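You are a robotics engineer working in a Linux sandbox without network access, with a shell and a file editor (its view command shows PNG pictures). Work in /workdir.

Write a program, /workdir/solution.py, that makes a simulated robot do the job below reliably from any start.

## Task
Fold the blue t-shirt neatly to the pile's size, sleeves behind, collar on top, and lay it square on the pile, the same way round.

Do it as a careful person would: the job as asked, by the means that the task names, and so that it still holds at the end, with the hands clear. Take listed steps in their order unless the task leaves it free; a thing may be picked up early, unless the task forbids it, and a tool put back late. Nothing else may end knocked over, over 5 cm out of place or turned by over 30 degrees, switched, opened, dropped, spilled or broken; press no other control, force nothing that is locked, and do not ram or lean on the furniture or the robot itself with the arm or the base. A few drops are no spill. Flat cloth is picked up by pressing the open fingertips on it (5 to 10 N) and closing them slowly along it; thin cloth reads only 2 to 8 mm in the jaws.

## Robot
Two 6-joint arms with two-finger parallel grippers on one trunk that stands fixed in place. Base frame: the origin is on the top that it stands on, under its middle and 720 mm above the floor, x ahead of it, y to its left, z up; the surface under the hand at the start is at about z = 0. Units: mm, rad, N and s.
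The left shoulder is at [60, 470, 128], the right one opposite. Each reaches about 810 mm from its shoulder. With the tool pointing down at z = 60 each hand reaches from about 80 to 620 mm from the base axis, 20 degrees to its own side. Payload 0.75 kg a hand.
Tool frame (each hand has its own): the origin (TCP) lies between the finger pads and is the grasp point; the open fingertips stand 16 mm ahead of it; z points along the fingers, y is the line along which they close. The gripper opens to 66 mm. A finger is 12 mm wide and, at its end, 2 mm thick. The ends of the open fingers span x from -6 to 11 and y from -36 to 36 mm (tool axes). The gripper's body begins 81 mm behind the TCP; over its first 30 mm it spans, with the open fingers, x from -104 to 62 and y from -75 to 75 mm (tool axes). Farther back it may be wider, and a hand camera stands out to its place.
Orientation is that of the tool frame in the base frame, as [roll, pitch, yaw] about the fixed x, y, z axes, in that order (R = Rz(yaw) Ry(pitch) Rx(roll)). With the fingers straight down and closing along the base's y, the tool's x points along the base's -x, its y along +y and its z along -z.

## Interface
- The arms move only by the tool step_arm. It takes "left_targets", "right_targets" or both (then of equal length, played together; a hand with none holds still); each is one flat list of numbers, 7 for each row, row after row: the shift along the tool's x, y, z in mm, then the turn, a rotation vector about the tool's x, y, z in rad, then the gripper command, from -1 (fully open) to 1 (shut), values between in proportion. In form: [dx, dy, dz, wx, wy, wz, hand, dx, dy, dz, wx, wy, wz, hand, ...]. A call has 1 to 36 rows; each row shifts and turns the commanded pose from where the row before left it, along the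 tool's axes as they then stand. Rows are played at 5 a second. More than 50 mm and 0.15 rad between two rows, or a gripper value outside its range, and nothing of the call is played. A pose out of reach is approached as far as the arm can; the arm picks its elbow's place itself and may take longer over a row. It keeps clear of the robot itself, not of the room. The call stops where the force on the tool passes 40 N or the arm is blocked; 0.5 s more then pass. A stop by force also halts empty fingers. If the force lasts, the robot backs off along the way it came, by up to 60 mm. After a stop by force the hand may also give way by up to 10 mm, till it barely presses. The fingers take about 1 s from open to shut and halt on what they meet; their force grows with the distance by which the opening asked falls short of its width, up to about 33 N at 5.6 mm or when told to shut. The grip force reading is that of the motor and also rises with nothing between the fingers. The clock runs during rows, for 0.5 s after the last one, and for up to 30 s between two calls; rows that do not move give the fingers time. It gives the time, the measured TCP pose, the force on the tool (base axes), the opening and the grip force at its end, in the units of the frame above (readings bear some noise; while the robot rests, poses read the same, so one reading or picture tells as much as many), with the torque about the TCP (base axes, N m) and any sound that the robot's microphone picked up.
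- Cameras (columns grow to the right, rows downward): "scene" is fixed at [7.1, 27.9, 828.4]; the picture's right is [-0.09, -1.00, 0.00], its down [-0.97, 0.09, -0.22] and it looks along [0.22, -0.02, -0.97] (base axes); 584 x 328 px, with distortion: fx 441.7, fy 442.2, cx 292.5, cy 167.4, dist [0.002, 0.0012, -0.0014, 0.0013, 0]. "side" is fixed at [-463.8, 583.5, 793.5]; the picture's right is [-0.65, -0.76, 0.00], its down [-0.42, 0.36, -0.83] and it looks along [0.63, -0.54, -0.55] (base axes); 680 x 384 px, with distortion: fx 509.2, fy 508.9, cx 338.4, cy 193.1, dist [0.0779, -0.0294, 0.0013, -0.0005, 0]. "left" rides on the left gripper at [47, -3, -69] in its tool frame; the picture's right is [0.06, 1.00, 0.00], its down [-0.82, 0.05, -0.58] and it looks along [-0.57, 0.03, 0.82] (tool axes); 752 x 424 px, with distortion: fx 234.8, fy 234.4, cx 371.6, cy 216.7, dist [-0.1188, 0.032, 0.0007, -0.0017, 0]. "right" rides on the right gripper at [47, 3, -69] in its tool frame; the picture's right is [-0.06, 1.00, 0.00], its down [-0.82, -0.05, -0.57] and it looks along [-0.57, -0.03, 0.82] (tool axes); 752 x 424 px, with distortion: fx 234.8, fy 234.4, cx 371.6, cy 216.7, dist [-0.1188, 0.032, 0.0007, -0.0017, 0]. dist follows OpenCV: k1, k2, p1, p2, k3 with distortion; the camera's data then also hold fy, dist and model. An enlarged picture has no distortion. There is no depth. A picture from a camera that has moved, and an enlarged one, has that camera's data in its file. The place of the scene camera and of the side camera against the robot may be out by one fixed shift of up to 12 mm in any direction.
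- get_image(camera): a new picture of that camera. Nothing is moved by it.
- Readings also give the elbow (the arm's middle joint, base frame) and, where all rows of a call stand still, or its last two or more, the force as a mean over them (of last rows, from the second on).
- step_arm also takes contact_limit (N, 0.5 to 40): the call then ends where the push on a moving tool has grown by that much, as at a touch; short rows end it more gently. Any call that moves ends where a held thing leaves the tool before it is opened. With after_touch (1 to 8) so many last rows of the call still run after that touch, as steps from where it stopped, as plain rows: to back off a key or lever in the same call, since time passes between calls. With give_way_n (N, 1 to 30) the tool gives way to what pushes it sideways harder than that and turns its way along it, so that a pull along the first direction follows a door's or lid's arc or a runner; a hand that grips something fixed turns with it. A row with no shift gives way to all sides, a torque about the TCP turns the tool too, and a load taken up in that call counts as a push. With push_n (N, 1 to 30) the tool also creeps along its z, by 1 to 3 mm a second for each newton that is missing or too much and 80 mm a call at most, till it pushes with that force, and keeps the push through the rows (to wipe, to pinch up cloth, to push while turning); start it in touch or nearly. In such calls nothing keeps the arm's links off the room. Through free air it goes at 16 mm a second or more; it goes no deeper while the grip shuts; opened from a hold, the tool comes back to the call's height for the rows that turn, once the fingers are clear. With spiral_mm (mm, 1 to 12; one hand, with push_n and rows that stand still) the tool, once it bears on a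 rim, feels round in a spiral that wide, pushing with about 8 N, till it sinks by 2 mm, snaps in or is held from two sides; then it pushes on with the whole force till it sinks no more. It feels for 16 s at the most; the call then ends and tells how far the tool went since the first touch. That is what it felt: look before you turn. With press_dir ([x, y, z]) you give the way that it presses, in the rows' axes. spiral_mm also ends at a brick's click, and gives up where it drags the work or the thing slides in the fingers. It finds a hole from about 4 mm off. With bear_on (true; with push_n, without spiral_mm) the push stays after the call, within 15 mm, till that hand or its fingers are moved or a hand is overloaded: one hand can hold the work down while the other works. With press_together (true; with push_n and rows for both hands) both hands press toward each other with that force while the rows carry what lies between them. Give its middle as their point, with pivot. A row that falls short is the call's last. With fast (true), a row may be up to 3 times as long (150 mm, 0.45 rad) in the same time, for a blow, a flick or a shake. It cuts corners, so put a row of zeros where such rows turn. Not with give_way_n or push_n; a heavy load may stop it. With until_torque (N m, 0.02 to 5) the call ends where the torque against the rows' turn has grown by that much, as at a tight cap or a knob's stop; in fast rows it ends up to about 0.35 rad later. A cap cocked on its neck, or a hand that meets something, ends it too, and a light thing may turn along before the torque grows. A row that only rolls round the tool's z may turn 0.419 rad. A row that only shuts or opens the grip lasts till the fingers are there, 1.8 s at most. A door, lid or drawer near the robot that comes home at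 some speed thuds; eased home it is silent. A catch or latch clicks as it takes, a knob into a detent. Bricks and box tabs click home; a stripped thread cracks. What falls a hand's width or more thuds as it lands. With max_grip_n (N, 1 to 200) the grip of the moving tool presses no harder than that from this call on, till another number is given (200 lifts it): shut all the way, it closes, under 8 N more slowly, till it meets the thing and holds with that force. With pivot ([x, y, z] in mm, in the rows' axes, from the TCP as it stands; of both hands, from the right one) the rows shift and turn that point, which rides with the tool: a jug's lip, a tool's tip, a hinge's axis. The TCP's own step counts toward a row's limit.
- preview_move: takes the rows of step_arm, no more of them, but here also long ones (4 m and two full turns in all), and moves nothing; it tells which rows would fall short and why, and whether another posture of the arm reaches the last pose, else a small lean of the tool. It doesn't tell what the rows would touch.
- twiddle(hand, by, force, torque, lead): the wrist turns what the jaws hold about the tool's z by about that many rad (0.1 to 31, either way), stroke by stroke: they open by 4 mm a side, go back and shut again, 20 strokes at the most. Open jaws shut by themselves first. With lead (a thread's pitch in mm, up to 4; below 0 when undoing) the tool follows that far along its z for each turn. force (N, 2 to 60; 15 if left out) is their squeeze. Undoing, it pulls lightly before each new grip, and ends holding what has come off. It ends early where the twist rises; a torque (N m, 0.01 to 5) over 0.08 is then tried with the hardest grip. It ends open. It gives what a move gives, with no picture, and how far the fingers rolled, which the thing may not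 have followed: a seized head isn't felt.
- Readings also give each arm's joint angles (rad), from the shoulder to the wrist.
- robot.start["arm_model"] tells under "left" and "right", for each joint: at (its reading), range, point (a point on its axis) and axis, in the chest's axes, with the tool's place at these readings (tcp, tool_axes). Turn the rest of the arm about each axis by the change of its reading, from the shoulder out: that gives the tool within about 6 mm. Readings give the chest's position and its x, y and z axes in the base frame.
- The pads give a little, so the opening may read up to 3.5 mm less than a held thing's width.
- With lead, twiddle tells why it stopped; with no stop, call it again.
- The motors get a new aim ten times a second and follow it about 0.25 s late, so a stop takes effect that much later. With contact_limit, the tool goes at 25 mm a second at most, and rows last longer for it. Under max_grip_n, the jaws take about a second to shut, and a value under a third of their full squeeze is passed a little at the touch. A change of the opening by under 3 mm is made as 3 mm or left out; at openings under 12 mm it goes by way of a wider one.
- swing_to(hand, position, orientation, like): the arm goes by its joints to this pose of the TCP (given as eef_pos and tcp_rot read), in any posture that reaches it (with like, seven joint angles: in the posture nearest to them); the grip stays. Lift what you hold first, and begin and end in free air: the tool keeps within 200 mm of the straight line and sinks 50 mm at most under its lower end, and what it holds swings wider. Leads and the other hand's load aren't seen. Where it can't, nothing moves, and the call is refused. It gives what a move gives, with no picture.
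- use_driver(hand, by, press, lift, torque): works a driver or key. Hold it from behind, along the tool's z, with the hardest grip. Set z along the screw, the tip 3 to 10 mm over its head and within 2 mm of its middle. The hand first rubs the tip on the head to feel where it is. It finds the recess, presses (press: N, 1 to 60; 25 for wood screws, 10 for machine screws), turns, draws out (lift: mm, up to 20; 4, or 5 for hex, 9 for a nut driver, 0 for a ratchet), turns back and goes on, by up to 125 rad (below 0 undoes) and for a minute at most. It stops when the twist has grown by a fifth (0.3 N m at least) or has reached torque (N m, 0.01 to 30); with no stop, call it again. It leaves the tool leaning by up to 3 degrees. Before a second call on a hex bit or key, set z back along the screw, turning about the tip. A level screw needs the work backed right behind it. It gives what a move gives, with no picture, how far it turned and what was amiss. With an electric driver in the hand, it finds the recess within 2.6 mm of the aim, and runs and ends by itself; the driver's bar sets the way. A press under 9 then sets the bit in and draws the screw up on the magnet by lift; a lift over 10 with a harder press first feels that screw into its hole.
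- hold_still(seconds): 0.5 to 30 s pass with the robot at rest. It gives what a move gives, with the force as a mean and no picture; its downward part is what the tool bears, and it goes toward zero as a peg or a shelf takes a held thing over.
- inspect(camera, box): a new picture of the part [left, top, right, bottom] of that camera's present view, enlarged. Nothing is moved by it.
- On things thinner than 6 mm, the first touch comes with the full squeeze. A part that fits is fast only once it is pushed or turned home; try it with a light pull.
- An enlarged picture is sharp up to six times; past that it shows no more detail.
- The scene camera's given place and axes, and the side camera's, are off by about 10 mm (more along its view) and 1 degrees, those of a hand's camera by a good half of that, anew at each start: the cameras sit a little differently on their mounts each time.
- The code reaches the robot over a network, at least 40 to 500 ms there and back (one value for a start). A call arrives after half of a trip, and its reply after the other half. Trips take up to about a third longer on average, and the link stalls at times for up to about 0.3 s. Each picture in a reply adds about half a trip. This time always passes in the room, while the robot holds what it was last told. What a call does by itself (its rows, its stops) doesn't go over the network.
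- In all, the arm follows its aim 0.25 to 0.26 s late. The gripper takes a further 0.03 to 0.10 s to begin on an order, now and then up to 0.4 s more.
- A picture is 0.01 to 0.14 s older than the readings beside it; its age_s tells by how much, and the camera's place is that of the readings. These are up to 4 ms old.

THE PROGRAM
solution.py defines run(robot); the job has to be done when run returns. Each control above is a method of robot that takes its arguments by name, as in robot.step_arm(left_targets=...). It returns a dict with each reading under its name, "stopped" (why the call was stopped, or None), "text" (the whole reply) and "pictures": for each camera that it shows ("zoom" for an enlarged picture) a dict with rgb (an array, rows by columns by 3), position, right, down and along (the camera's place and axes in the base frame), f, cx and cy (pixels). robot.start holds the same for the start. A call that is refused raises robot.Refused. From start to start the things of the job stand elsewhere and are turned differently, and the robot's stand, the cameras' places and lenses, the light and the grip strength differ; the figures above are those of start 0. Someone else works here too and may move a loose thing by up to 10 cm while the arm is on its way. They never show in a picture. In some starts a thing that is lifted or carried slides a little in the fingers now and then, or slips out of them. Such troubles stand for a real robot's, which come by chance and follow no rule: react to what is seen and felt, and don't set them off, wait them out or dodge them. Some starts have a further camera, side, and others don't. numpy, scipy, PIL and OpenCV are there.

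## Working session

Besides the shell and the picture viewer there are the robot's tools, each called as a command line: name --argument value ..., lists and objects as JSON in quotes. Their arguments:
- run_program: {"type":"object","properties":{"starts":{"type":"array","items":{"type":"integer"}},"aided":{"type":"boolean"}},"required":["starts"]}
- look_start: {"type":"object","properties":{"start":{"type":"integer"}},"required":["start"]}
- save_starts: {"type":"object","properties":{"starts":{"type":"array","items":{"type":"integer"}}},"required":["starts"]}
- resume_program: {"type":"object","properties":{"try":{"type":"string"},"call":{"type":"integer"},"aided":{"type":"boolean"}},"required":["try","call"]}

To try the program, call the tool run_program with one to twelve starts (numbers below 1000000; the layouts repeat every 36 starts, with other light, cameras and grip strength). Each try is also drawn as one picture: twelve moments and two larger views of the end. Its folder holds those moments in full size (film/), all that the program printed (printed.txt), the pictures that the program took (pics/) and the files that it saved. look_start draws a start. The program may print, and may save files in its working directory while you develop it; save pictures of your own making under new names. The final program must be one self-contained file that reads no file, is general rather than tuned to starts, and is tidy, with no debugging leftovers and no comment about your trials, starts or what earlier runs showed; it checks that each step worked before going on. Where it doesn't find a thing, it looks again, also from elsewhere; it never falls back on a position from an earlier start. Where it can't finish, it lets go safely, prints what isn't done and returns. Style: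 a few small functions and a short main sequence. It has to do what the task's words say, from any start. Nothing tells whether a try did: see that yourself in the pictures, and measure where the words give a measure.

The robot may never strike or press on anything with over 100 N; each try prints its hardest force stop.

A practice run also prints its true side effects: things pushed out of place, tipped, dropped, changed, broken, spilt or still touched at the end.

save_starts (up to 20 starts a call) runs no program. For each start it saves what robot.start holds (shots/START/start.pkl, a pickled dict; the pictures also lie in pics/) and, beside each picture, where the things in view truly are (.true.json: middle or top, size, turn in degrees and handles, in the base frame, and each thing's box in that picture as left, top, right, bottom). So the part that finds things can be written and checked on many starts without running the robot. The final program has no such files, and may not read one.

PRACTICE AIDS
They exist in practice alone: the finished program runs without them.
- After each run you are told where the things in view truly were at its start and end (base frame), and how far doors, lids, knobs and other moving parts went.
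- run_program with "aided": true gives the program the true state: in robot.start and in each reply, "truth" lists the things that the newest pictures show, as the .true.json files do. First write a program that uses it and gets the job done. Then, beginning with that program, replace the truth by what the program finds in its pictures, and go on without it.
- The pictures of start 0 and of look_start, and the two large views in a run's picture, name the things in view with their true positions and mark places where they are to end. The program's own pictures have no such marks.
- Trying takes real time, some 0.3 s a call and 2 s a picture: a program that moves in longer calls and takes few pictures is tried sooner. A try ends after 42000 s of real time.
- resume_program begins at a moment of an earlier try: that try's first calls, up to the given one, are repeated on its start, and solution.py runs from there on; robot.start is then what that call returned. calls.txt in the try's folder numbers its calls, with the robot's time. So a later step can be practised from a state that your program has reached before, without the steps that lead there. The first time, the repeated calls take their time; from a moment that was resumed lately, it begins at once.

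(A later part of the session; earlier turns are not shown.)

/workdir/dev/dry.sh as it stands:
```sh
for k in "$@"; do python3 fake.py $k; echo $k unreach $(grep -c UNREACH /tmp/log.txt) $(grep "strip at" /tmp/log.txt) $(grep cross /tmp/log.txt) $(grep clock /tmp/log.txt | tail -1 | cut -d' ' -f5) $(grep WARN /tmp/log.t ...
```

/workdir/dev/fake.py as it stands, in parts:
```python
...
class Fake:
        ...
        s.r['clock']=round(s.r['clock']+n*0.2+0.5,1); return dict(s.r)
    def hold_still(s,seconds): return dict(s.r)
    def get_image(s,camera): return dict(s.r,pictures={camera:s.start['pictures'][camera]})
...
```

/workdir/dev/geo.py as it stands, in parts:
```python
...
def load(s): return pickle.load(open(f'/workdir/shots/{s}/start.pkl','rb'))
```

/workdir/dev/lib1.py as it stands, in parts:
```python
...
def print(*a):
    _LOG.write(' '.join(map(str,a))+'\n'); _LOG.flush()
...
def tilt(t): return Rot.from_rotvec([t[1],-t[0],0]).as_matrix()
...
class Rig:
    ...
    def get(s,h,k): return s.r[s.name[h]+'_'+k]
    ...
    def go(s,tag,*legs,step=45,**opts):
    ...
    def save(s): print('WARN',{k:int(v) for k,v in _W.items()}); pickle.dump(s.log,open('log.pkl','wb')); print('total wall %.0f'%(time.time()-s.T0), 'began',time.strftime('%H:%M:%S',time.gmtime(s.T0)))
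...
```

View /workdir/runs/012_start20/film.png

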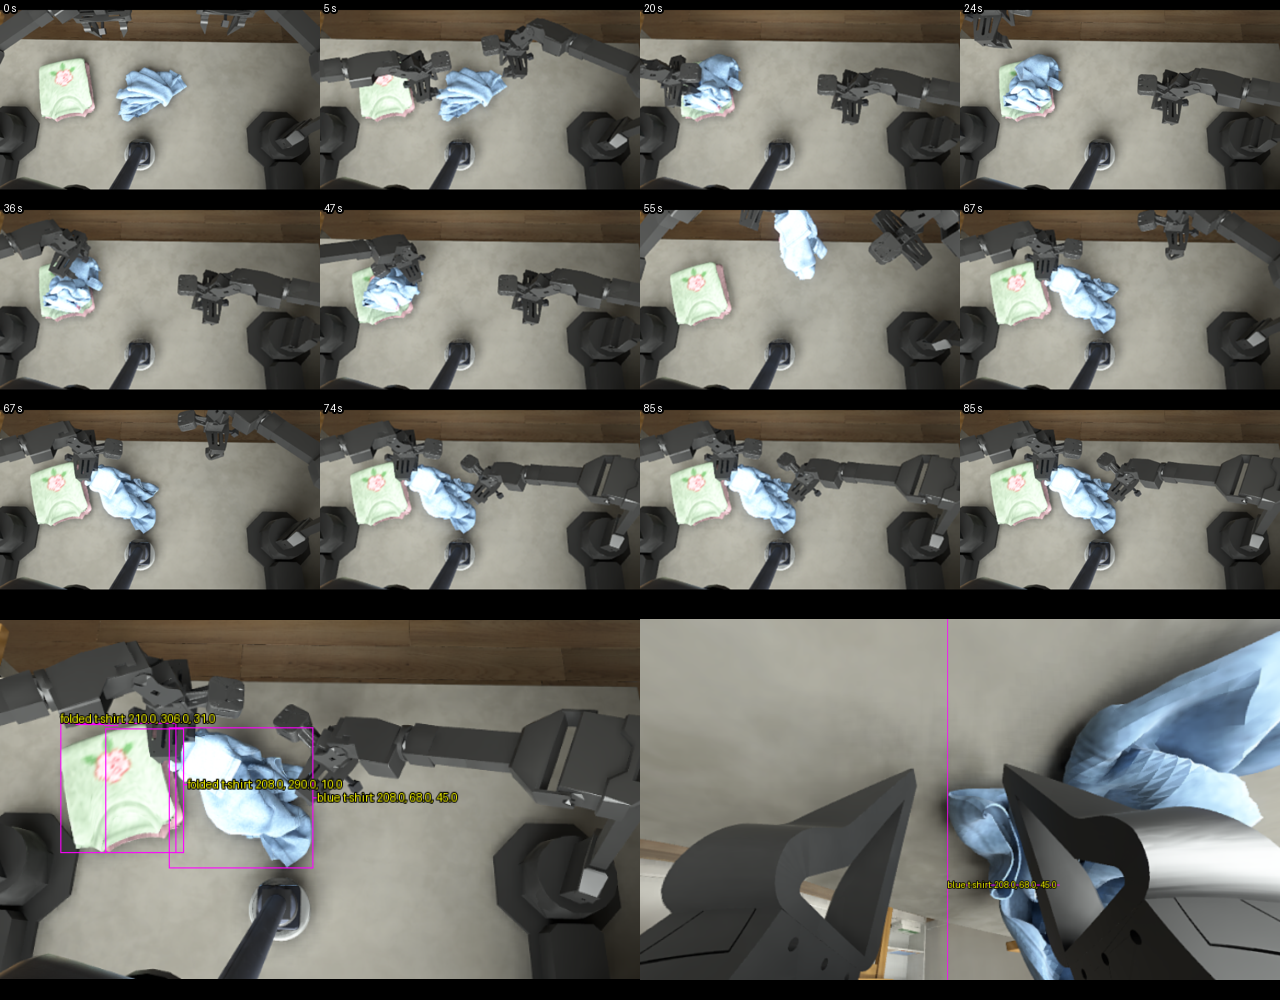

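```bash
cd /workdir/runs; grep -l "left the tool" */log.txt | while read f; do echo == $f; grep -m1 -B7 "left the tool" $f | grep -vE "^    TRUTH" | cut -c1-170; done | head -120
```

```text
== 005_start14/log.txt
    l cmd [270. 270. 520.] off [-1.5  2.1 -0.9] rot [-0.1  0.3  0.3] F [-6.5, 0.1, -12.3] w 4.2 gf 4
    r cmd [ 270. -150.  520.] off [ 0.5 -3.3 -1.3] rot [-0.1 -0.  -0. ] F [-8.5, -4.4, -14.8] w 3.2 gf 33
spread wall 18 clock 17.9 
    l cmd [270. 300. 520.] off [-0.9  1.1  1.7] rot [-0.5  0.5 -0.2] F [-1.4, -5.5, -3.9] w 4.2 gf 4
    r cmd [ 270. -180.  520.] off [ 2.6  2.2 -1.6] rot [0.2 0.4 0.3] F [9.0, 11.4, 11.7] w 3.2 gf 33
spread wall 28 clock 20.1 stopped in row 2 (left hand): the held thing left the tool; the commanded pose is now the 
== 005_start4/log.txt
    l cmd [270. 150. 520.] off [-2.4  2.3 -5.1] rot [ 0.9 -0.6  0.2] F [-7.7, 3.3, -12.6] w 1.0 gf 27
    r cmd [ 270. -270.  520.] off [ 0.1 -0.8 -1.5] rot [-0.5 -0.1  0.1] F [-6.2, 0.1, -11.0] w 4.8 gf 4
spread wall 20 clock 19.3 
    l cmd [270. 180. 520.] off [ 1.2 -3.7 -5.1] rot [ 0.8 -0.1 -0. ] F [8.3, -8.0, 12.2] w 1.0 gf 27
    r cmd [ 270. -300.  520.] off [2.8 0.6 0. ] rot [0.1 0.  0.2] F [8.0, 3.8, 9.4] w 4.4 gf 2
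spread wall 29 clock 22.0 stopped in row 2 (right hand): the held thing left the tool; the commanded pose is now the
== 005_start6/log.txt
    l cmd [270. 270. 520.] off [-3.6 -0.5 -5. ] rot [-0.2  0.1  0.2] F [-6.2, -1.5, -12.6] w 4.5 gf 7
    r cmd [ 270. -150.  520.] off [-4.9 -2.8 -1.3] rot [ 0.1 -0.5  0.4] F [-8.6, -3.7, -15.5] w 3.4 gf 32
spread wall 21 clock 18.5 
    l cmd [270. 300. 520.] off [-2.8 -2.  -2.8] rot [-0.7  0.5 -0.3] F [-2.6, -4.5, -8.1] w 4.0 gf 5
    r cmd [ 270. -180.  520.] off [ 0.8  1.7 -2.2] rot [0.3 0.1 0.7] F [9.3, 11.3, 13.1] w 3.4 gf 33
spread wall 33 clock 21.1 stopped in row 2 (left hand): the held thing left the tool; the commanded pose is now the 
== 005_start8/log.txt
    l cmd [200. 189.  14.] off [ 1.9 -3.9  5. ] rot [-0.4 -0.7 -0.1] F [-1.2, -0.1, 3.0] w 4.0 gf 12
    r cmd [304.  -9.  14.] off [2.1 2.  6.7] rot [ 0.8 -0.4 -0.1] F [-3.7, -5.4, 5.4] w 3.8 gf 33
lift wall 79 clock 17.8 
    l cmd [270. 270. 520.] off [-7.4 -5.2  0.9] rot [-0.7  0.1 -1.8] F [-7.2, -11.1, -13.5] w 3.8 gf 11
    r cmd [ 270. -150.  520.] off [-10.9   3.1   0. ] rot [0.6 0.3 1.8] F [-8.3, 6.4, -13.6] w 3.6 gf 33
spread wall 39 clock 19.9 stopped in row 2 (left hand): the held thing left the tool; the commanded pose is now the 
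== 007_start16/log.txt
    l cmd [290. 232.  25.] off [2.6 1.2 2.6] rot [ 0.1 -0.5 -0. ] F [1.4, 0.0, 5.5] w 50.4 gf 0
    r cmd [282.  22.  28.] off [ 3.5 -0.9 -0.1] rot [-0.4 -0.9 -0.1] F [1.1, 2.4, 4.3] w 50.4 gf 0
    tips [np.float64(3.8), np.float64(4.5)]
close wall 31 clock 38.5 
    l cmd [290. 232.  25.] off [2.1 1.4 1. ] rot [ 0.2 -0.4 -0.1] F [-0.3, 0.3, 3.2] w 1.6 gf 33
    r cmd [282.  22.  28.] off [ 2.8 -1.7 -1.9] rot [-0.4 -0.8 -0.1] F [-2.6, -3.8, 2.7] w 0.0 gf 8
    tips [np.float64(7.8), np.float64(8.3)]
unfold wall 27 clock 41.3 stopped in row 3 (left hand): the held thing left the tool; the commanded pose is now the 
== 008_start29/log.txt
    F cmd [ 200. -258.  260.] off [2.2 1.  0.5] rot [ 0.3 -0.2  0.1] tilt 0 F [7.1, -7.9, 5.3] w 65.9 gf 0
over wall 16 clock 6.5 
    N cmd [241. 123.  14.] off [ 2.7 -2.1  4.6] rot [-0.1 -0.7 -0.2] tilt 17 F [-0.3, 1.3, 8.0] w 44.1 gf 0
    F cmd [175. -89.  14.] off [2.6 2.5 7. ] rot [ 0.8 -0.6 -0. ] tilt 18 F [1.4, -2.2, 7.1] w 49.9 gf 0
close wall 148 clock 12.1 
    N cmd [241. 123.  14.] off [ 5.1 -2.6  4.2] rot [-0.7 -1.1  0.1] tilt 18 F [2.9, 3.3, 6.9] w 5.5 gf 6
    F cmd [175. -89.  14.] off [2.3 2.6 5.6] rot [ 0.8 -0.6 -0. ] tilt 18 F [-1.0, 3.8, 4.7] w 5.9 gf 14
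lift wall 90 clock 15.8 stopped in row 15 (right hand): the held thing left the tool; the commanded pose is now th
== 012_start20/log.txt
    F cmd [ 261. -133.   55.] off [2.9 1.2 4. ] rot [ 0.1 -0.6  0.1] tilt 17 F [0.4, 1.1, 4.2] w 43.9 gf 0
down wall 19 clock 8.1 
    N cmd [209.  83.  14.] off [ 1.2 -2.1  6.9] rot [-0.7 -0.5 -0. ] tilt 18 F [0.9, -1.0, 6.2] w 50.0 gf 0
    F cmd [ 261. -133.   14.] off [3.8 2.1 4.9] rot [ 0.2 -0.5  0.2] tilt 17 F [0.6, 1.8, 4.7] w 43.9 gf 0
close wall 172 clock 13.6 
    N cmd [209.  83.  14.] off [ 0.5 -0.9  4.6] rot [-0.5 -0.6  0. ] tilt 18 F [0.8, -0.1, 4.5] w 4.1 gf 27
    F cmd [ 261. -133.   14.] off [4.1 1.1 2.4] rot [ 0.4 -0.6  0.1] tilt 17 F [2.1, 2.5, 3.0] w 4.7 gf 3
lift1 wall 106 clock 17.4 stopped in row 14 (right hand): the held thing left the tool; the commanded pose is now th
```

```bash
cd /workdir/dev; python3 - <<'E'
import pickle,glob,numpy as np
n=0
for f in sorted(glob.glob('/workdir/runs/0*/log.pkl')):
    if int(f.split('/')[-2][:3])<8: continue
    L=[e for e in pickle.load(open(f,'rb')) if not e[0].startswith('pic')]
    for i,e in enumerate(L):
        if e[0]=='close':
            for h in('left','right'):
                if L[i-1][1][h+'_gripper_width']>20 and e[1][h+'_gripper_width']<15:
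                    n+=1
                    if e[1][h+'_grip_force']<24 or e[1]['clock']-L[i-1][1]['clock']>3.5: print(f.split('/')[-2],i,h,'dt %.1f'%(e[1]['clock']-L[i-1][1]['clock']),[(x[0],x[1][h+'_gripper_width'],x[1][h+'_grip_force']) for x in L[i:i+3]])
print(n)
E
```

```text
008_start12 9 left dt 2.3 [('close', 3.6, 23.9), ('lift', 3.6, 23.9), ('shake', 3.6, 23.9)]
008_start18 2 left dt 5.6 [('close', 5.5, 4.5), ('lift', 4.8, 2.9), ('lay', 4.8, 2.1)]
008_start18 2 right dt 5.6 [('close', 3.8, 22.5), ('lift', 3.5, 23.4), ('lay', 3.5, 22.6)]
008_start18 9 right dt 5.6 [('close', 3.8, 8.2), ('lift', 3.5, 8.1), ('top', 3.5, 7.5)]
008_start26 2 left dt 5.9 [('close', 3.4, 26.3), ('lift', 3.1, 25.9), ('lay', 3.1, 25.9)]
008_start26 2 right dt 5.9 [('close', 6.2, 6.5), ('lift', 3.4, 26.3), ('lay', 3.4, 25.9)]
008_start29 2 left dt 5.6 [('close', 5.9, 13.5), ('lift', 5.1, 21.8), ('lay', 5.1, 22.1)]
008_start29 2 right dt 5.6 [('close', 5.5, 5.6), ('lift', 0.0, 17.3), ('lay', 0.0, 17.2)]
008_start29 9 right dt 5.6 [('close', 5.5, 6.0), ('lift', 4.7, 2.9), ('shake', 4.7, 3.9)]
008_start4 2 left dt 5.6 [('close', 1.4, 27.3), ('lift', 1.4, 26.4), ('lay', 1.4, 27.4)]
008_start4 2 right dt 5.6 [('close', 4.8, 5.3), ('lift', 4.4, 4.8), ('lay', 4.4, 4.4)]
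008_start8 2 left dt 2.4 [('close', 3.4, 23.9), ('lift', 3.4, 22.7), ('lay', 3.4, 23.4)]
008_start8 2 right dt 2.4 [('close', 4.0, 23.2), ('lift', 3.8, 23.6), ('lay', 3.4, 21.6)]
009_start0 20 right dt 2.3 [('close', 0.2, 0.1), ('lift', 0.2, 0.0), ('lay', 0.2, 0.1)]
009_start10 15 right dt 2.0 [('close', 0.0, 18.0), ('fold', 0.0, 18.3), ('open', 30.0, 0.1)]
009_start10 20 right dt 2.0 [('close', 0.0, 0.0), ('hem', 0.0, 0.0), ('open', 30.0, 0.1)]
009_start10 25 left dt 2.8 [('close', 0.0, 7.7), ('lift', 0.0, 7.7), ('lay', 0.0, 7.1)]
009_start10 25 right dt 2.8 [('close', 0.0, 15.1), ('lift', 0.0, 14.9), ('lay', 0.0, 14.9)]
009_start12 15 left dt 2.3 [('close', 5.7, 23.8), ('fold', 5.2, 22.1), ('open', 30.2, 0.0)]
009_start12 15 right dt 2.3 [('close', 3.1, 22.5), ('fold', 3.1, 22.8), ('open', 30.2, 0.1)]
009_start12 25 right dt 2.9 [('close', 2.9, 23.6), ('lift', 2.9, 23.9), ('lay', 2.9, 23.8)]
009_start2 20 left dt 5.9 [('close', 0.0, 3.2), ('hem', 0.0, 2.8), ('open', 30.0, 0.1)]
009_start20 15 left dt 1.5 [('close', 0.0, 20.5), ('fold', 0.0, 21.2), ('open', 30.1, 0.0)]
009_start20 15 right dt 1.5 [('close', 0.0, 21.3), ('fold', 0.0, 21.7), ('open', 30.1, 0.0)]
009_start20 20 right dt 1.4 [('close', 0.0, 21.0), ('hem', 0.0, 21.2), ('open', 30.1, 0.0)]
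009_start20 25 left dt 1.5 [('close', 0.0, 20.9), ('lift', 0.0, 20.8), ('lay', 0.0, 21.3)]
009_start20 25 right dt 1.5 [('close', 0.0, 20.2), ('lift', 0.0, 19.6), ('lay', 0.0, 19.6)]
009_start26 2 left dt 5.9 [('close', 3.2, 26.3), ('lift', 3.0, 25.9), ('lay', 2.9, 25.9)]
009_start26 2 right dt 5.9 [('close', 6.4, 4.6), ('lift', 3.8, 26.3), ('lay', 3.8, 25.9)]
009_start26 15 left dt 1.7 [('close', 0.0, 20.5), ('fold', 0.0, 20.3), ('open', 30.0, 0.1)]
009_start26 15 right dt 1.7 [('close', 0.0, 20.0), ('fold', 0.0, 20.3), ('open', 30.0, 0.2)]
009_start26 20 left dt 1.7 [('close', 0.0, 18.2), ('lift', 0.0, 18.1), ('lay', 0.0, 0.1)]
009_start26 20 right dt 1.7 [('close', 0.0, 18.6), ('lift', 0.0, 18.6), ('lay', 0.0, 18.4)]
009_start3 15 left dt 5.7 [('close', 2.9, 33.0), ('fold', 2.9, 33.5), ('open', 29.5, 0.0)]
009_start3 15 right dt 5.7 [('close', 0.0, 11.0), ('fold', 0.0, 10.5), ('open', 29.9, 0.1)]
009_start3 20 left dt 5.7 [('close', 0.0, 1.6), ('hem', 0.0, 0.2), ('open', 29.9, 0.2)]
009_start3 25 right dt 2.7 [('close', 0.0, 0.2), ('lift', 0.0, 0.0), ('lay', 0.0, 0.1)]
009_start31 15 left dt 2.3 [('close', 0.0, 15.6), ('fold', 0.0, 15.3), ('open', 29.9, 0.0)]
009_start31 15 right dt 2.3 [('close', 0.0, 0.1), ('fold', 0.0, 0.1), ('open', 29.9, 0.1)]
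009_start31 20 right dt 2.3 [('close', 0.0, 16.3), ('hem', 0.0, 16.4), ('open', 29.9, 0.1)]
009_start4 2 left dt 5.6 [('close', 1.4, 27.3), ('lift', 1.4, 26.4), ('lay', 1.4, 27.4)]
009_start4 2 right dt 5.6 [('close', 4.4, 5.4), ('lift', 4.4, 4.9), ('lay', 4.4, 4.5)]
009_start4 15 left dt 5.6 [('close', 4.4, 8.5), ('fold', 4.1, 6.9), ('open', 30.3, 0.1)]
009_start4 15 right dt 5.6 [('close', 3.7, 8.6), ('fold', 3.7, 8.8), ('open', 29.6, 0.1)]
009_start4 20 left dt 1.5 [('close', 0.0, 20.9), ('lift', 0.0, 21.8), ('lay', 0.0, 21.5)]
009_start4 20 right dt 1.5 [('close', 0.0, 21.2), ('lift', 0.0, 21.3), ('lay', 0.0, 21.2)]
009_start8 2 left dt 2.4 [('close', 3.4, 23.9), ('lift', 3.4, 22.7), ('lay', 3.4, 23.4)]
009_start8 2 right dt 2.4 [('close', 4.0, 23.2), ('lift', 3.8, 23.6), ('lay', 3.4, 21.6)]
009_start8 15 right dt 2.3 [('close', 3.8, 23.1), ('fold', 3.8, 23.0), ('open', 29.6, 0.1)]
009_start8 20 right dt 2.3 [('close', 0.0, 6.4), ('lift', 0.0, 5.8), ('lay', 0.0, 5.8)]
009_start9 15 right dt 2.1 [('close', 0.0, 17.8), ('fold', 0.0, 17.8), ('open', 30.0, 0.0)]
009_start9 20 right dt 2.1 [('close', 0.0, 17.0), ('hem', 0.0, 17.4), ('open', 30.0, 0.1)]
009_start9 25 left dt 2.6 [('close', 0.0, 20.7), ('lift', 0.0, 20.9), ('lay', 0.0, 20.5)]
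009_start9 25 right dt 2.6 [('close', 0.0, 20.7), ('lift', 0.0, 20.8), ('lay', 0.0, 20.4)]
010_start0 2 left dt 2.4 [('close', 3.2, 23.2), ('lift1', 3.2, 22.8), ('lay1', 3.2, 22.5)]
010_start10 32 left dt 2.7 [('close', 0.0, 15.0), ('lift', 0.0, 15.0), ('lay', 0.0, 15.1)]
010_start10 32 right dt 2.7 [('close', 0.0, 14.9), ('lift', 0.0, 14.6), ('lay', 0.0, 0.0)]
010_start14 32 right dt 2.5 [('close', 0.0, 3.7), ('lift', 0.0, 4.4), ('lay', 0.0, 3.6)]
010_start2 26 right dt 3.0 [('close', 0.0, 11.8), ('lift', 0.0, 11.1), ('lay', 0.0, 11.2)]
010_start26 2 left dt 5.8 [('close', 3.2, 26.3), ('lift1', 3.1, 25.9), ('lay1', 3.1, 25.9)]
010_start26 2 right dt 5.8 [('close', 5.0, 7.4), ('lift1', 4.7, 6.6), ('lay1', 4.7, 6.1)]
010_start26 14 left dt 2.1 [('close', 0.0, 20.1), ('lift3', 0.0, 20.6), ('top', 0.0, 20.0)]
010_start3 26 left dt 2.5 [('close', 8.3, 23.5), ('lift', 7.6, 24.9), ('lay', 7.6, 25.7)]
010_start3 26 right dt 2.5 [('close', 0.0, 4.9), ('lift', 0.0, 4.6), ('lay', 0.0, 5.0)]
010_start31 22 left dt 2.2 [('close', 0.0, 7.2), ('fold2', 0.0, 6.5), ('open', 29.9, 0.1)]
010_start31 22 right dt 2.2 [('close', 0.5, 0.1), ('fold2', 0.5, 0.1), ('open', 30.4, 0.1)]
010_start31 27 right dt 2.1 [('close', 0.0, 0.1), ('hem', 0.0, 0.0), ('open', 29.9, 0.0)]
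010_start31 32 right dt 2.7 [('close', 0.0, 4.3), ('lift', 0.0, 3.9), ('lay', 0.0, 4.3)]
010_start4 2 left dt 5.7 [('close', 0.0, 25.0), ('lift1', 0.0, 23.6), ('lay1', 0.0, 24.6)]
010_start4 2 right dt 5.7 [('close', 4.8, 5.2), ('lift1', 4.4, 4.8), ('lay1', 4.4, 4.3)]
010_start4 16 left dt 5.7 [('close', 3.7, 4.7), ('fold2', 3.7, 4.2), ('open', 29.6, 0.2)]
010_start4 16 right dt 5.7 [('close', 2.0, 27.0), ('fold2', 2.0, 26.8), ('open', 30.3, 0.1)]
010_start4 21 left dt 1.6 [('close', 0.0, 21.3), ('lift', 0.0, 21.0), ('lay', 0.0, 21.6)]
010_start4 21 right dt 1.6 [('close', 0.0, 17.9), ('lift', 0.0, 18.9), ('lay', 0.0, 19.8)]
010_start8 2 left dt 2.4 [('close', 3.6, 23.3), ('lift1', 3.4, 22.1), ('lay1', 3.4, 22.8)]
010_start9 26 left dt 2.6 [('close', 0.0, 12.8), ('lift', 0.0, 13.3), ('lay', 0.0, 13.0)]
010_start9 26 right dt 2.6 [('close', 0.0, 22.8), ('lift', 0.0, 22.9), ('lay', 0.0, 0.0)]
011_start0 20 right dt 2.0 [('close', 0.0, 11.9), ('lift3', 0.0, 12.4), ('top', 0.0, 12.5)]
011_start0 31 left dt 2.2 [('close', 0.0, 13.3), ('lift', 0.0, 13.9), ('carry', 0.0, 13.1)]
011_start0 31 right dt 2.2 [('close', 0.0, 16.8), ('lift', 0.0, 17.4), ('carry', 0.0, 16.8)]
011_start10 12 left dt 5.8 [('close', 0.0, 0.0), ('lift2', 0.0, 0.0), ('lay2', 0.0, 0.1)]
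011_start10 31 left dt 2.6 [('close', 0.0, 9.7), ('lift', 0.0, 10.0), ('carry', 0.0, 9.6)]
011_start10 31 right dt 2.6 [('close', 0.0, 23.9), ('lift', 0.0, 24.3), ('carry', 0.0, 24.2)]
011_start17 20 right dt 2.4 [('close', 0.0, 10.4), ('lift3', 0.0, 10.9), ('top', 0.0, 9.9)]
011_start17 31 left dt 2.7 [('close', 0.0, 9.9), ('lift', 0.0, 11.2), ('carry', 0.0, 10.9)]
011_start17 31 right dt 2.7 [('close', 0.0, 22.7), ('lift', 0.0, 22.5), ('carry', 0.0, 22.6)]
011_start2 31 left dt 2.5 [('close', 0.0, 11.9), ('lift', 0.0, 11.2), ('carry', 0.0, 11.5)]
011_start2 31 right dt 2.5 [('close', 0.0, 20.4), ('lift', 0.0, 20.4), ('carry', 0.0, 20.6)]
011_start20 12 left dt 1.4 [('close', 0.0, 21.5), ('lift2', 0.0, 20.9), ('lay2', 0.0, 21.1)]
011_start20 20 right dt 1.4 [('close', 0.0, 21.4), ('lift3', 0.0, 21.0), ('top', 0.0, 21.7)]
011_start20 31 left dt 1.4 [('close', 0.0, 15.7), ('lift', 0.0, 16.0), ('carry', 0.0, 15.9)]
011_start20 31 right dt 1.4 [('close', 0.0, 21.0), ('lift', 0.0, 20.8), ('carry', 0.0, 21.6)]
011_start26 4 right dt 2.4 [('close', 4.3, 16.3), ('lift1', 3.6, 25.9), ('lay1', 3.6, 25.9)]
011_start26 12 left dt 1.5 [('close', 0.0, 20.8), ('lift2', 0.0, 20.1), ('lay2', 0.0, 20.9)]
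011_start26 20 right dt 1.7 [('close', 0.0, 20.0), ('lift3', 0.0, 20.0), ('top', 0.0, 20.3)]
011_start26 31 left dt 1.9 [('close', 0.0, 20.1), ('lift', 0.0, 20.3), ('carry', 0.0, 20.9)]
011_start26 31 right dt 1.9 [('close', 0.0, 20.3), ('lift', 0.0, 20.0), ('carry', 0.0, 20.1)]
011_start3 20 right dt 2.1 [('close', 0.7, 0.0), ('lift3', 0.7, 0.0), ('top', 0.7, 0.0)]
011_start3 31 left dt 2.3 [('close', 0.0, 18.7), ('lift', 0.0, 18.1), ('carry', 0.0, 19.1)]
011_start3 31 right dt 2.3 [('close', 0.0, 12.4), ('lift', 0.0, 12.6), ('carry', 0.0, 12.3)]
011_start31 20 left dt 2.5 [('close', 0.0, 19.3), ('lift3', 0.0, 19.2), ('top', 0.0, 19.5)]
011_start31 31 left dt 3.0 [('close', 0.0, 0.9), ('lift', 0.0, 0.1), ('carry', 0.0, 0.0)]
011_start31 31 right dt 3.0 [('close', 0.0, 3.5), ('lift', 0.0, 3.2), ('carry', 0.0, 3.0)]
011_start4 4 left dt 5.7 [('close', 1.7, 26.9), ('lift1', 1.4, 26.6), ('lay1', 1.4, 27.4)]
011_start4 4 right dt 5.7 [('close', 5.4, 4.2), ('lift1', 3.4, 26.8), ('lay1', 3.4, 27.3)]
011_start4 12 left dt 1.4 [('close', 0.0, 21.4), ('lift2', 0.0, 21.5), ('lay2', 0.0, 21.5)]
011_start4 20 right dt 1.5 [('close', 0.0, 20.1), ('lift3', 0.0, 20.1), ('top', 0.0, 20.1)]
011_start4 31 left dt 1.5 [('close', 0.0, 21.0), ('lift', 0.0, 21.2), ('carry', 0.0, 21.0)]
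011_start4 31 right dt 1.5 [('close', 0.0, 18.8), ('lift', 0.0, 18.1), ('carry', 0.0, 18.0)]
011_start7 20 right dt 2.3 [('close', 0.0, 21.0), ('lift3', 0.0, 21.2), ('top', 0.0, 21.0)]
011_start7 31 left dt 2.9 [('close', 0.0, 17.8), ('lift', 0.0, 17.5), ('carry', 0.0, 17.5)]
011_start7 31 right dt 2.9 [('close', 0.0, 23.6), ('lift', 0.0, 23.8), ('carry', 0.0, 24.0)]
011_start8 20 right dt 2.0 [('close', 0.0, 0.7), ('lift3', 0.0, 0.1), ('top', 0.0, 0.0)]
011_start8 31 left dt 2.7 [('close', 0.0, 13.6), ('lift', 0.0, 13.4), ('carry', 0.0, 13.3)]
011_start8 31 right dt 2.7 [('close', 0.0, 22.5), ('lift', 0.0, 22.8), ('carry', 0.0, 22.5)]
012_start0 24 right dt 5.6 [('close', 0.2, 0.1), ('again', 43.6, 0.0), ('down', 43.6, 0.1)]
012_start20 4 left dt 5.5 [('close', 4.1, 26.8), ('lift1', 4.1, 27.1), ('lay1', 4.1, 27.2)]
012_start20 4 right dt 5.5 [('close', 4.7, 3.2), ('lift1', 0.0, 20.9), ('lay1', 0.0, 20.6)]
012_start20 14 left dt 5.6 [('close', 7.6, 13.0), ('lift2', 4.5, 5.1), ('lay2', 4.5, 4.6)]
012_start20 24 right dt 1.4 [('close', 0.0, 19.4), ('again', 43.6, 0.0), ('down', 43.6, 0.1)]
012_start20 27 right dt 1.4 [('close', 0.0, 15.8), ('again', 43.9, 0.0), ('down', 43.9, 0.0)]
012_start20 30 right dt 1.3 [('close', 0.0, 21.1), ('again', 44.5, 0.1)]
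012_start26 4 right dt 2.5 [('close', 4.4, 15.8), ('lift1', 3.8, 25.9), ('lay1', 3.8, 26.0)]
012_start26 14 left dt 5.8 [('close', 4.2, 7.0), ('lift2', 4.1, 6.8), ('lay2', 4.1, 7.4)]
012_start26 24 right dt 5.8 [('close', 6.7, 5.0), ('lift3', 3.6, 26.1), ('top', 3.6, 26.2)]
012_start31 4 right dt 2.8 [('close', 3.7, 22.3), ('lift1', 3.6, 22.8), ('lay1', 3.6, 22.8)]
012_start4 4 left dt 5.7 [('close', 1.7, 26.9), ('lift1', 1.4, 26.6), ('lay1', 1.4, 27.4)]
012_start4 4 right dt 5.7 [('close', 5.4, 4.2), ('lift1', 3.4, 26.8), ('lay1', 3.4, 27.3)]
012_start4 14 left dt 5.6 [('close', 4.1, 9.4), ('lift2', 3.7, 7.9), ('lay2', 3.7, 7.6)]
012_start4 24 right dt 5.7 [('close', 5.4, 4.0), ('lift3', 3.4, 27.3), ('top', 3.4, 27.1)]
012_start9 24 left dt 5.6 [('close', 0.0, 5.8), ('again', 44.3, 0.0), ('down', 44.3, 0.0)]
012_start9 27 left dt 5.6 [('close', 0.0, 2.0), ('again', 44.3, 0.0), ('down', 44.3, 0.0)]
012_start9 30 left dt 2.2 [('close', 0.0, 16.1), ('again', 44.3, 0.1)]
013_start0 2 left dt 2.6 [('close', 5.6, 23.2), ('lift', 5.0, 21.2), ('carry', 4.8, 20.6)]
361
```

```bash
cd /workdir/runs; grep -l preview */solution.py | head; grep -n -i "preview" 003_start0/solution.py | head -5; grep -i -h -m6 -E "fall short|would" 003_start0/*.txt 004_start0/*.txt | cut -c1-500 | head -12; python3 - <<'E'
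import pickle
s=pickle.load(open('/workdir/shots/23/start.pkl','rb')); print(s.keys()); print(s['text'][:1500]); print({k:v for k,v in s['arm_model'].items() if k not in('left','right')}); print(s['arm_model']['left'])
E
```

```text
dict_keys(['stopped', 'text', 'clock', 'left_eef_pos', 'left_tcp_rot', 'left_force', 'left_moment', 'left_gripper_width', 'left_grip_force', 'left_joint angles', 'left_elbow', 'right_eef_pos', 'right_tcp_rot', 'right_force', 'right_moment', 'right_gripper_width', 'right_grip_force', 'right_joint angles', 'right_elbow', 'chest position', 'chest axes', 'pictures', 'arm_model'])
clock: 0.0
left_eef_pos: [352.4, 450.2, 259.6]
left_tcp_rot: [3.14, -0.014, -3.14]
left_force: [-0.5, 0.1, -0.3]
left_moment: [0.0, -0.03, 0.03]
left_gripper_width: 65.9
left_grip_force: 0.0
left_joint angles: [0.068, -0.206, 0.0, 1.691, -0.002, 1.67, 0.07]
left_elbow: [57.1, 470.0, 433.9]
right_eef_pos: [289.0, 0.5, 227.5]
right_tcp_rot: [-3.128, -0.007, -3.138]
right_force: [0.1, 0.4, 0.2]
right_moment: [-0.02, -0.02, -0.03]
right_gripper_width: 65.9
right_grip_force: 0.1
right_joint angles: [1.117, 0.82, 0.0, 0.274, 0.002, 2.065, 1.114]
right_elbow: [174.1, -235.8, 288.9]
chest position: [-0.0, -0.1, 128.0]
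chest axes: [[1.0, 0.0004, 0.0], [-0.0004, 1.0, 0.0], [0.0, 0.0, 1.0]]
{}
{'at': [0.06894, -0.20612, 0.0, 1.6921, -0.00105, 1.66976, 0.06929], 'range': [[-3.05433, 3.05433], [-1.81514, 1.22173], [0.0, 0.0], [0.03491, 3.10669], [-3.05433, 3.05433], [-1.8326, 2.19911], [-3.05433, 3.05433]], 'point': [[60.0, 470.0, -48.0], [60.0, 470.0, 0.0], [60.0, 470.0, 0.0], [56.9, 470.2, 305.9], [255.7, 456.5, 322.8], [355.1, 449.6, 331.3], [353.6, 449.8, 226.6]], 'axis': [[0.0, 0.0, -1.0], [0.0688, 0.9976, 0.0], [0.0, 0.0, 0.0], [0.0688, 0.9976, 0.0], [-0.994, 0.0686, -0.0848], [0.0688, 0.9976, 0.001], [0.014, -0.002, 0.9999]], 'slides': [False, False, False, False, False, False, False], 'tcp': [352.4, 450.0, 131.6], 'tool_axes': [[-0.9999, -0.0013, 0.0132], [-0.0012, 1.0, 0.002], [-0.0132, 0.002, -0.9999]]}
```

look_start --start 23

```text
clock: 0.0
left_eef_pos: [352.4, 450.2, 259.6]
left_tcp_rot: [3.14, -0.014, -3.14]
left_force: [-0.5, 0.1, -0.3]
left_moment: [0.0, -0.03, 0.03]
left_gripper_width: 65.9
left_grip_force: 0.0
left_joint angles: [0.068, -0.206, 0.0, 1.691, -0.002, 1.67, 0.07]
left_elbow: [57.1, 470.0, 433.9]
right_eef_pos: [289.0, 0.5, 227.5]
right_tcp_rot: [-3.128, -0.007, -3.138]
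right_force: [0.1, 0.4, 0.2]
right_moment: [-0.02, -0.02, -0.03]
right_gripper_width: 65.9
right_grip_force: 0.1
right_joint angles: [1.117, 0.82, 0.0, 0.274, 0.002, 2.065, 1.114]
right_elbow: [174.1, -235.8, 288.9]
chest position: [-0.0, -0.1, 128.0]
chest axes: [[1.0, 0.0004, 0.0], [-0.0004, 1.0, 0.0], [0.0, 0.0, 1.0]]
pictures: runs/014_start23/pics/000_scene.png, runs/014_start23/pics/000_right.png, runs/014_start23/pics/000_left.png, runs/014_start23/pics/000_side.png
```

```bash
cd /workdir/dev; cat > e12.py <<'E'
def probe(b,h,ws):
    p,R=b.cmd[h]; rows=[]
    for w in ws:
        w=np.array(w,float); Q=tilt(w[4:6])@Rot.from_euler('z',w[3]).as_matrix()@np.diag([-1.,1,-1])
        rows+=[*(R.T@(w[:3]-p)),*Rot.from_matrix(R.T@Q).as_rotvec(),1]; p,R=w[:3],Q
    try: r=b.robot.preview_move(**{b.name[h]+'_targets':[float(x) for x in rows]}); return r['text']
    except b.robot.Refused as e: return 'REFUSED '+str(e)
def run(robot):
    b=Rig(robot,1); out=[]
    b.go('pre',{'N':[280,200,300,-np.pi/2,0,-0.5,1],'F':[400,-470,300,0,0,0,1]},{'N':[280,-100,260,-np.pi/2,0,-0.75,1]})
    for lean in(0.55,0.75,0.95):
        for roll in(0,0.25,0.5,0.75):
            for x in(-30,0,30,60,90,120):
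                for y in(-110,-150,-190,-230,-270):
                    t=probe(b,'N',[[x+150,y,200,-np.pi/2,-roll,-lean],[x,y,70,-np.pi/2,-roll,-lean]]); out.append(('N',lean,roll,x,y,t))
    b.go('pre',{'N':[330,470,300,0,0,0,1]},{'F':[300,-300,260,np.pi/2,0,0.5,1]})
    for lean in(0.25,0.55,0.75):
        for roll in(0,0.4):
            for x in(-40,0,40,80,120,160):
                for y in(-230,-270,-310,-350,-390):
                    t=probe(b,'F',[[x+150,y,200,np.pi/2,-roll,lean],[x,y,70,np.pi/2,-roll,lean]]); out.append(('F',lean,roll,x,y,t))
    pickle.dump(out,open('probe.pkl','wb')); b.save()
E
cat lib1.py see.py e12.py > ../solution.py; python3 - <<'E'
import re
s=open('/workdir/dev/fake.py').read()
s=s.replace("    def hold_still","    def preview_move(s,**a): return dict(text='',stopped=None)\n    def hold_still")
open('/workdir/dev/fake.py','w').write(s)
E
bash dry.sh 0
```

```text
0 unreach 0 10.4
```

run_program --starts '[23,17,5]' --aided true

```text
start 23: the program ran to its end; ended at 100 s after 542 calls; force stops 0; side effects: none; picture: runs/015_start23/film.png
truly, at the start (base frame, mm): blue t-shirt middle [205.0, 48.0, 25.0], its own corners (two of the hem, then the upper outer ends) [[167.0, 62.0, 2.0], [208.0, 14.0, 39.0], [229.0, -58.0, 18.0], [152.0, 152.0, 1.0]], the middle of its top edge [326.0, -3.0, 5.0], 22% lying open; folded t-shirt middle [72.0, -210.0, 31.0], turned -106.0 degrees; folded t-shirt middle [81.0, -210.0, 10.0], turned -109.0 degrees
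truly, at the end (base frame, mm): blue t-shirt middle [205.0, 48.0, 25.0], its own corners (two of the hem, then the upper outer ends) [[167.0, 62.0, 2.0], [208.0, 14.0, 39.0], [229.0, -58.0, 18.0], [152.0, 152.0, 1.0]], the middle of its top edge [326.0, -3.0, 5.0], 22% lying open; folded t-shirt middle [72.0, -210.0, 31.0], turned -106.0 degrees; folded t-shirt middle [81.0, -210.0, 10.0], turned -109.0 degrees

start 17: the program ran to its end; ended at 142 s after 542 calls; force stops 0; side effects: none; picture: runs/015_start17/film.png
truly, at the start (base frame, mm): blue t-shirt middle [286.0, 87.0, 25.0], its own corners (two of the hem, then the upper outer ends) [[247.0, 96.0, 2.0], [293.0, 53.0, 39.0], [322.0, -16.0, 18.0], [221.0, 185.0, 1.0]], the middle of its top edge [412.0, 49.0, 5.0], 23% lying open; folded t-shirt middle [220.0, -252.0, 31.0], turned -56.0 degrees; folded t-shirt middle [225.0, -247.0, 10.0], turned -59.0 degrees
truly, at the end (base frame, mm): blue t-shirt middle [286.0, 87.0, 25.0], its own corners (two of the hem, then the upper outer ends) [[247.0, 96.0, 2.0], [293.0, 53.0, 39.0], [322.0, -16.0, 18.0], [221.0, 185.0, 1.0]], the middle of its top edge [412.0, 49.0, 5.0], 23% lying open; folded t-shirt middle [220.0, -252.0, 31.0], turned -56.0 degrees; folded t-shirt middle [225.0, -247.0, 10.0], turned -59.0 degrees

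start 5: the program ran to its end; ended at 106 s after 542 calls; force stops 0; side effects: none; picture: runs/015_start5/film.png
truly, at the start (base frame, mm): blue t-shirt middle [161.0, -160.0, 25.0], its own corners (two of the hem, then the upper outer ends) [[201.0, -168.0, 2.0], [153.0, -126.0, 39.0], [122.0, -58.0, 18.0], [229.0, -255.0, 1.0]], the middle of its top edge [34.0, -127.0, 5.0], 23% lying open; folded t-shirt middle [140.0, 219.0, 31.0], turned 62.0 degrees
truly, at the end (base frame, mm): blue t-shirt middle [161.0, -160.0, 25.0], its own corners (two of the hem, then the upper outer ends) [[201.0, -168.0, 2.0], [153.0, -126.0, 39.0], [122.0, -58.0, 18.0], [229.0, -255.0, 1.0]], the middle of its top edge [34.0, -127.0, 5.0], 23% lying open; folded t-shirt middle [140.0, 219.0, 31.0], turned 62.0 degrees; folded t-shirt middle [132.0, 216.0, 10.0], turned 59.0 degrees
```

```bash
cd /workdir/dev; python3 - <<'E'
import pickle,re,collections
P={k:pickle.load(open(f'/workdir/runs/015_start{k}/probe.pkl','rb')) for k in(23,17,5)}
c=collections.Counter(re.sub(r'-?[\d.]+','#',o[-1])[:420] for o in P[23])
for t,n in c.most_common(12): print(n,t,'\n')
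print([o for o in P[23] if 'short' in o[-1]][40])
E
```

```text
244 every row is in reach 

66 left hand would fall short: row #, # (row #: the arm is stretched; short by # mm and # rad; another posture of the arm reaches the last pose) 

44 right hand would fall short: row # (row #: the arm would meet the robot's body; short by # mm and # rad; no clear posture reaches the last pose from here) 

43 left hand would fall short: row #, # (row #: the arm is stretched; short by # mm and # rad; no clear posture reaches the last pose from here; it does with the tool turned by [#, #, #] rad about the base axes) 

35 left hand would fall short: row # (row #: the arm is stretched; short by # mm and # rad; another posture of the arm reaches the last pose) 

33 left hand would fall short: row # (row #: the arm would meet the robot's body; short by # mm and # rad; no clear posture reaches the last pose from here; it does with the tool turned by [#, #, #] rad about the base axes) 

33 left hand would fall short: row #, # (row #: the arm is stretched; short by # mm and # rad; no clear posture reaches the last pose from here) 

27 right hand would fall short: row # (row #: the arm would meet the robot's body; short by # mm and # rad; no clear posture reaches the last pose from here; it does with the tool turned by [#, #, #] rad about the base axes) 

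5 left hand would fall short: row # (row #: the arm would meet the robot's body; short by # mm and # rad; another posture of the arm reaches the last pose) 

2 right hand would fall short: row # (row #: the arm can't take that pose from this posture; short by # mm and # rad; no clear posture reaches the last pose from here; it does with the tool turned by [#, #, #] rad about the base axes) 

2 right hand would fall short: row # (row #: the arm would meet the robot's body; short by # mm and # rad; another posture of the arm reaches the last pose) 

1 left hand would fall short: row # (row #: the arm would meet the robot's body; short by # mm and # rad; no clear posture reaches the last pose from here) 

('N', 0.55, 0.25, 120, -190, 'left hand would fall short: row 1, 2 (row 1: the arm is stretched; short by 56.0 mm and 0.157 rad; another posture of the arm reaches the last pose)')
```

```bash
cd /workdir/dev; python3 - <<'E'
import pickle,re,collections
P={k:pickle.load(open(f'/workdir/runs/015_start{k}/probe.pkl','rb')) for k in(23,17,5)}
def code(t):
    if 'every row' in t: return '   .'
    m=re.search(r'row ([\d, ]+) \(row (\d): (.*?); short by ([\d.]+)',t)
    return '%s%3d'%({'the arm is s':'s','the arm woul':'B'}.get(m.group(3)[:12],'?') if m.group(2)=='2' else '1',float(m.group(4)))
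for k in (23,17):
  D={o[:5]:code(o[5]) for o in P[k]}
  for h,leans,rolls,xs,ys in(('N',(0.55,0.75,0.95),(0,0.25,0.5,0.75),(-30,0,30,60,90,120),(-110,-150,-190,-230,-270)),('F',(0.25,0.55,0.75),(0,0.4),(-40,0,40,80,120,160),(-230,-270,-310,-350,-390))):
    for l in leans:
        print(k,h,'lean',l,'rolls',rolls,'x',xs)
        for y in ys: print(y,' | '.join(' '.join(D[h,l,r,x,y] for x in xs) for r in rolls))
  break
print([sum(code(a[5])[0]!=code(b[5])[0] for a,b in zip(P[23],P[k])) for k in(17,5)])
E
```

```text
23 N lean 0.55 rolls (0, 0.25, 0.5, 0.75) x (-30, 0, 30, 60, 90, 120)
-110 B 49 B 19    .    .    .    . | B 33    .    .    .    .    . | B 18    .    .    .    .    . | B 15    .    .    .    . 1 17
-150 B 35 B  3    .    .    .    . |    .    .    .    . 1  9 1 21 |    .    .    . 1 13 1 24 1 33 |    .    . 1 17 1 33 1 37 1 40
-190 1  5 1 14 1 22 1 31 1 39 1 46 | 1 20 1 31 1 42 1 48 1 52 1 56 | 1 35 1 48 1 56 1 59 1 61 1 64 | 1 54 1 65 1 68 1 67 1 68 1 69
-230 1 76 1 76 1 78 1 80 1 81 1 84 | 1 87 1 91 1 90 1 90 1 90 1 92 | 1101 1101 1100 1 98 1 96 1 97 | 1111 1109 1107 1104 1102 1102
-270 1129 1126 1123 1121 1121 1123 | 1140 1134 1132 1129 1126 1129 | 1148 1143 1138 1134 1133 1133 | 1155 1149 1144 1140 1137 1137
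23 N lean 0.75 rolls (0, 0.25, 0.5, 0.75) x (-30, 0, 30, 60, 90, 120)
-110 B 62 B 30 B  9    .    .    . | B 47 B 24    .    .    .    . | B 35 B 12    .    .    .    . | B 34    .    .    .    .    .
-150 B 40 B  9    .    .    .    . |    .    .    .    .    .    . |    .    .    .    .    .    . |    .    .    .    . 1  3 1 19
-190 B 49 B 17    .    .    .    . | B  5    .    .    . 1  6 1 25 |    .    .    . 1 14 1 30 1 42 |    .    . 1 19 1 35 1 45 1 53
-230 1  7 1 13 1 23 1 35 1 45 1 57 | 1 23 1 32 1 42 1 54 1 63 1 72 | 1 42 1 50 1 63 1 70 1 75 1 81 | 1 58 1 69 1 77 1 82 1 86 1 90
-270 1 82 1 86 1 87 1 93 1 99 1104 | 1 96 1 99 1102 1106 1109 1113 | 1109 1112 1114 1116 1117 1121 | 1123 1123 1124 1124 1124 1127
23 N lean 0.95 rolls (0, 0.25, 0.5, 0.75) x (-30, 0, 30, 60, 90, 120)
-110 B 79 B 44 ? 37 ? 22    .    . | B 86 B 54 B 24    .    .    . | B 65 B 33 B  3    .    .    . | B 49 B 12    .    .    .    .
-150 B 59 B 29 B  5    .    .    . | B  5    .    .    .    .    . |    .    .    .    .    .    . |    .    .    .    .    .    .
-190 B 41 B 11    .    .    .    . |    .    .    .    .    .    . |    .    .    .    .    .    . |    .    .    .    . 1  9 1 28
-230 B 59 B 27    .    .    .    . | B 11    .    .    . 1 10 1 32 |    .    .    . 1 21 1 39 1 54 |    . 1  9 1 30 1 47 1 58 1 69
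-270 1 14 1 24 1 34 1 44 1 56 1 69 | 1 30 1 44 1 53 1 62 1 77 1 89 | 1 49 1 63 1 74 1 84 1 93 1101 | 1 72 1 84 1 90 1 98 1103 1110
23 F lean 0.25 rolls (0, 0.4) x (-40, 0, 40, 80, 120, 160)
-230    .    .    .    .    .    . |    .    .    .    .    .    .
-270    .    .    .    .    .    . |    .    .    .    .    .    .
-310    .    .    .    .    .    . |    .    .    .    .    .    .
-350    . B 35 B 35 B 13    .    . |    . B 40 B 29 B  3    .    .
-390 B 62 B 62 B 61 B 53 B 44 B 13 | B104 B 86 B 61 B 50 B 47 B  6
23 F lean 0.55 rolls (0, 0.4) x (-40, 0, 40, 80, 120, 160)
-230    .    .    .    .    .    . |    .    .    .    .    .    .
-270    .    .    .    .    .    . |    .    .    .    .    .    .
-310    .    .    .    .    .    . |    .    . B  9    .    .    .
-350 ?144 ? 84 B 56 B 52 B 22    . | B109 B 73 B 63 B 39 B  3    .
-390 B174 B139 B107 B 90 B 54 B 17 | B160 B124 B 83 B 59 B 44 B 13
23 F lean 0.75 rolls (0, 0.4) x (-40, 0, 40, 80, 120, 160)
-230    .    .    .    .    .    . |    .    .    .    .    .    .
-270    . B  3 B  6 B  3    .    . |    . B 14 B 12    .    .    .
-310 B 18 ? 83 B 46 B 29    .    . | B 31 B 65 B 38 B 11 B  8    .
-350 ?159 B132 B118 B 93 B 54 B  9 | B142 B112 B 95 B 67 B 17    .
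-390 ?185 B157 B127 B104 B 70 B 25 | B175 B141 B 98 B 72 B 40 B 14
[9, 19]
```

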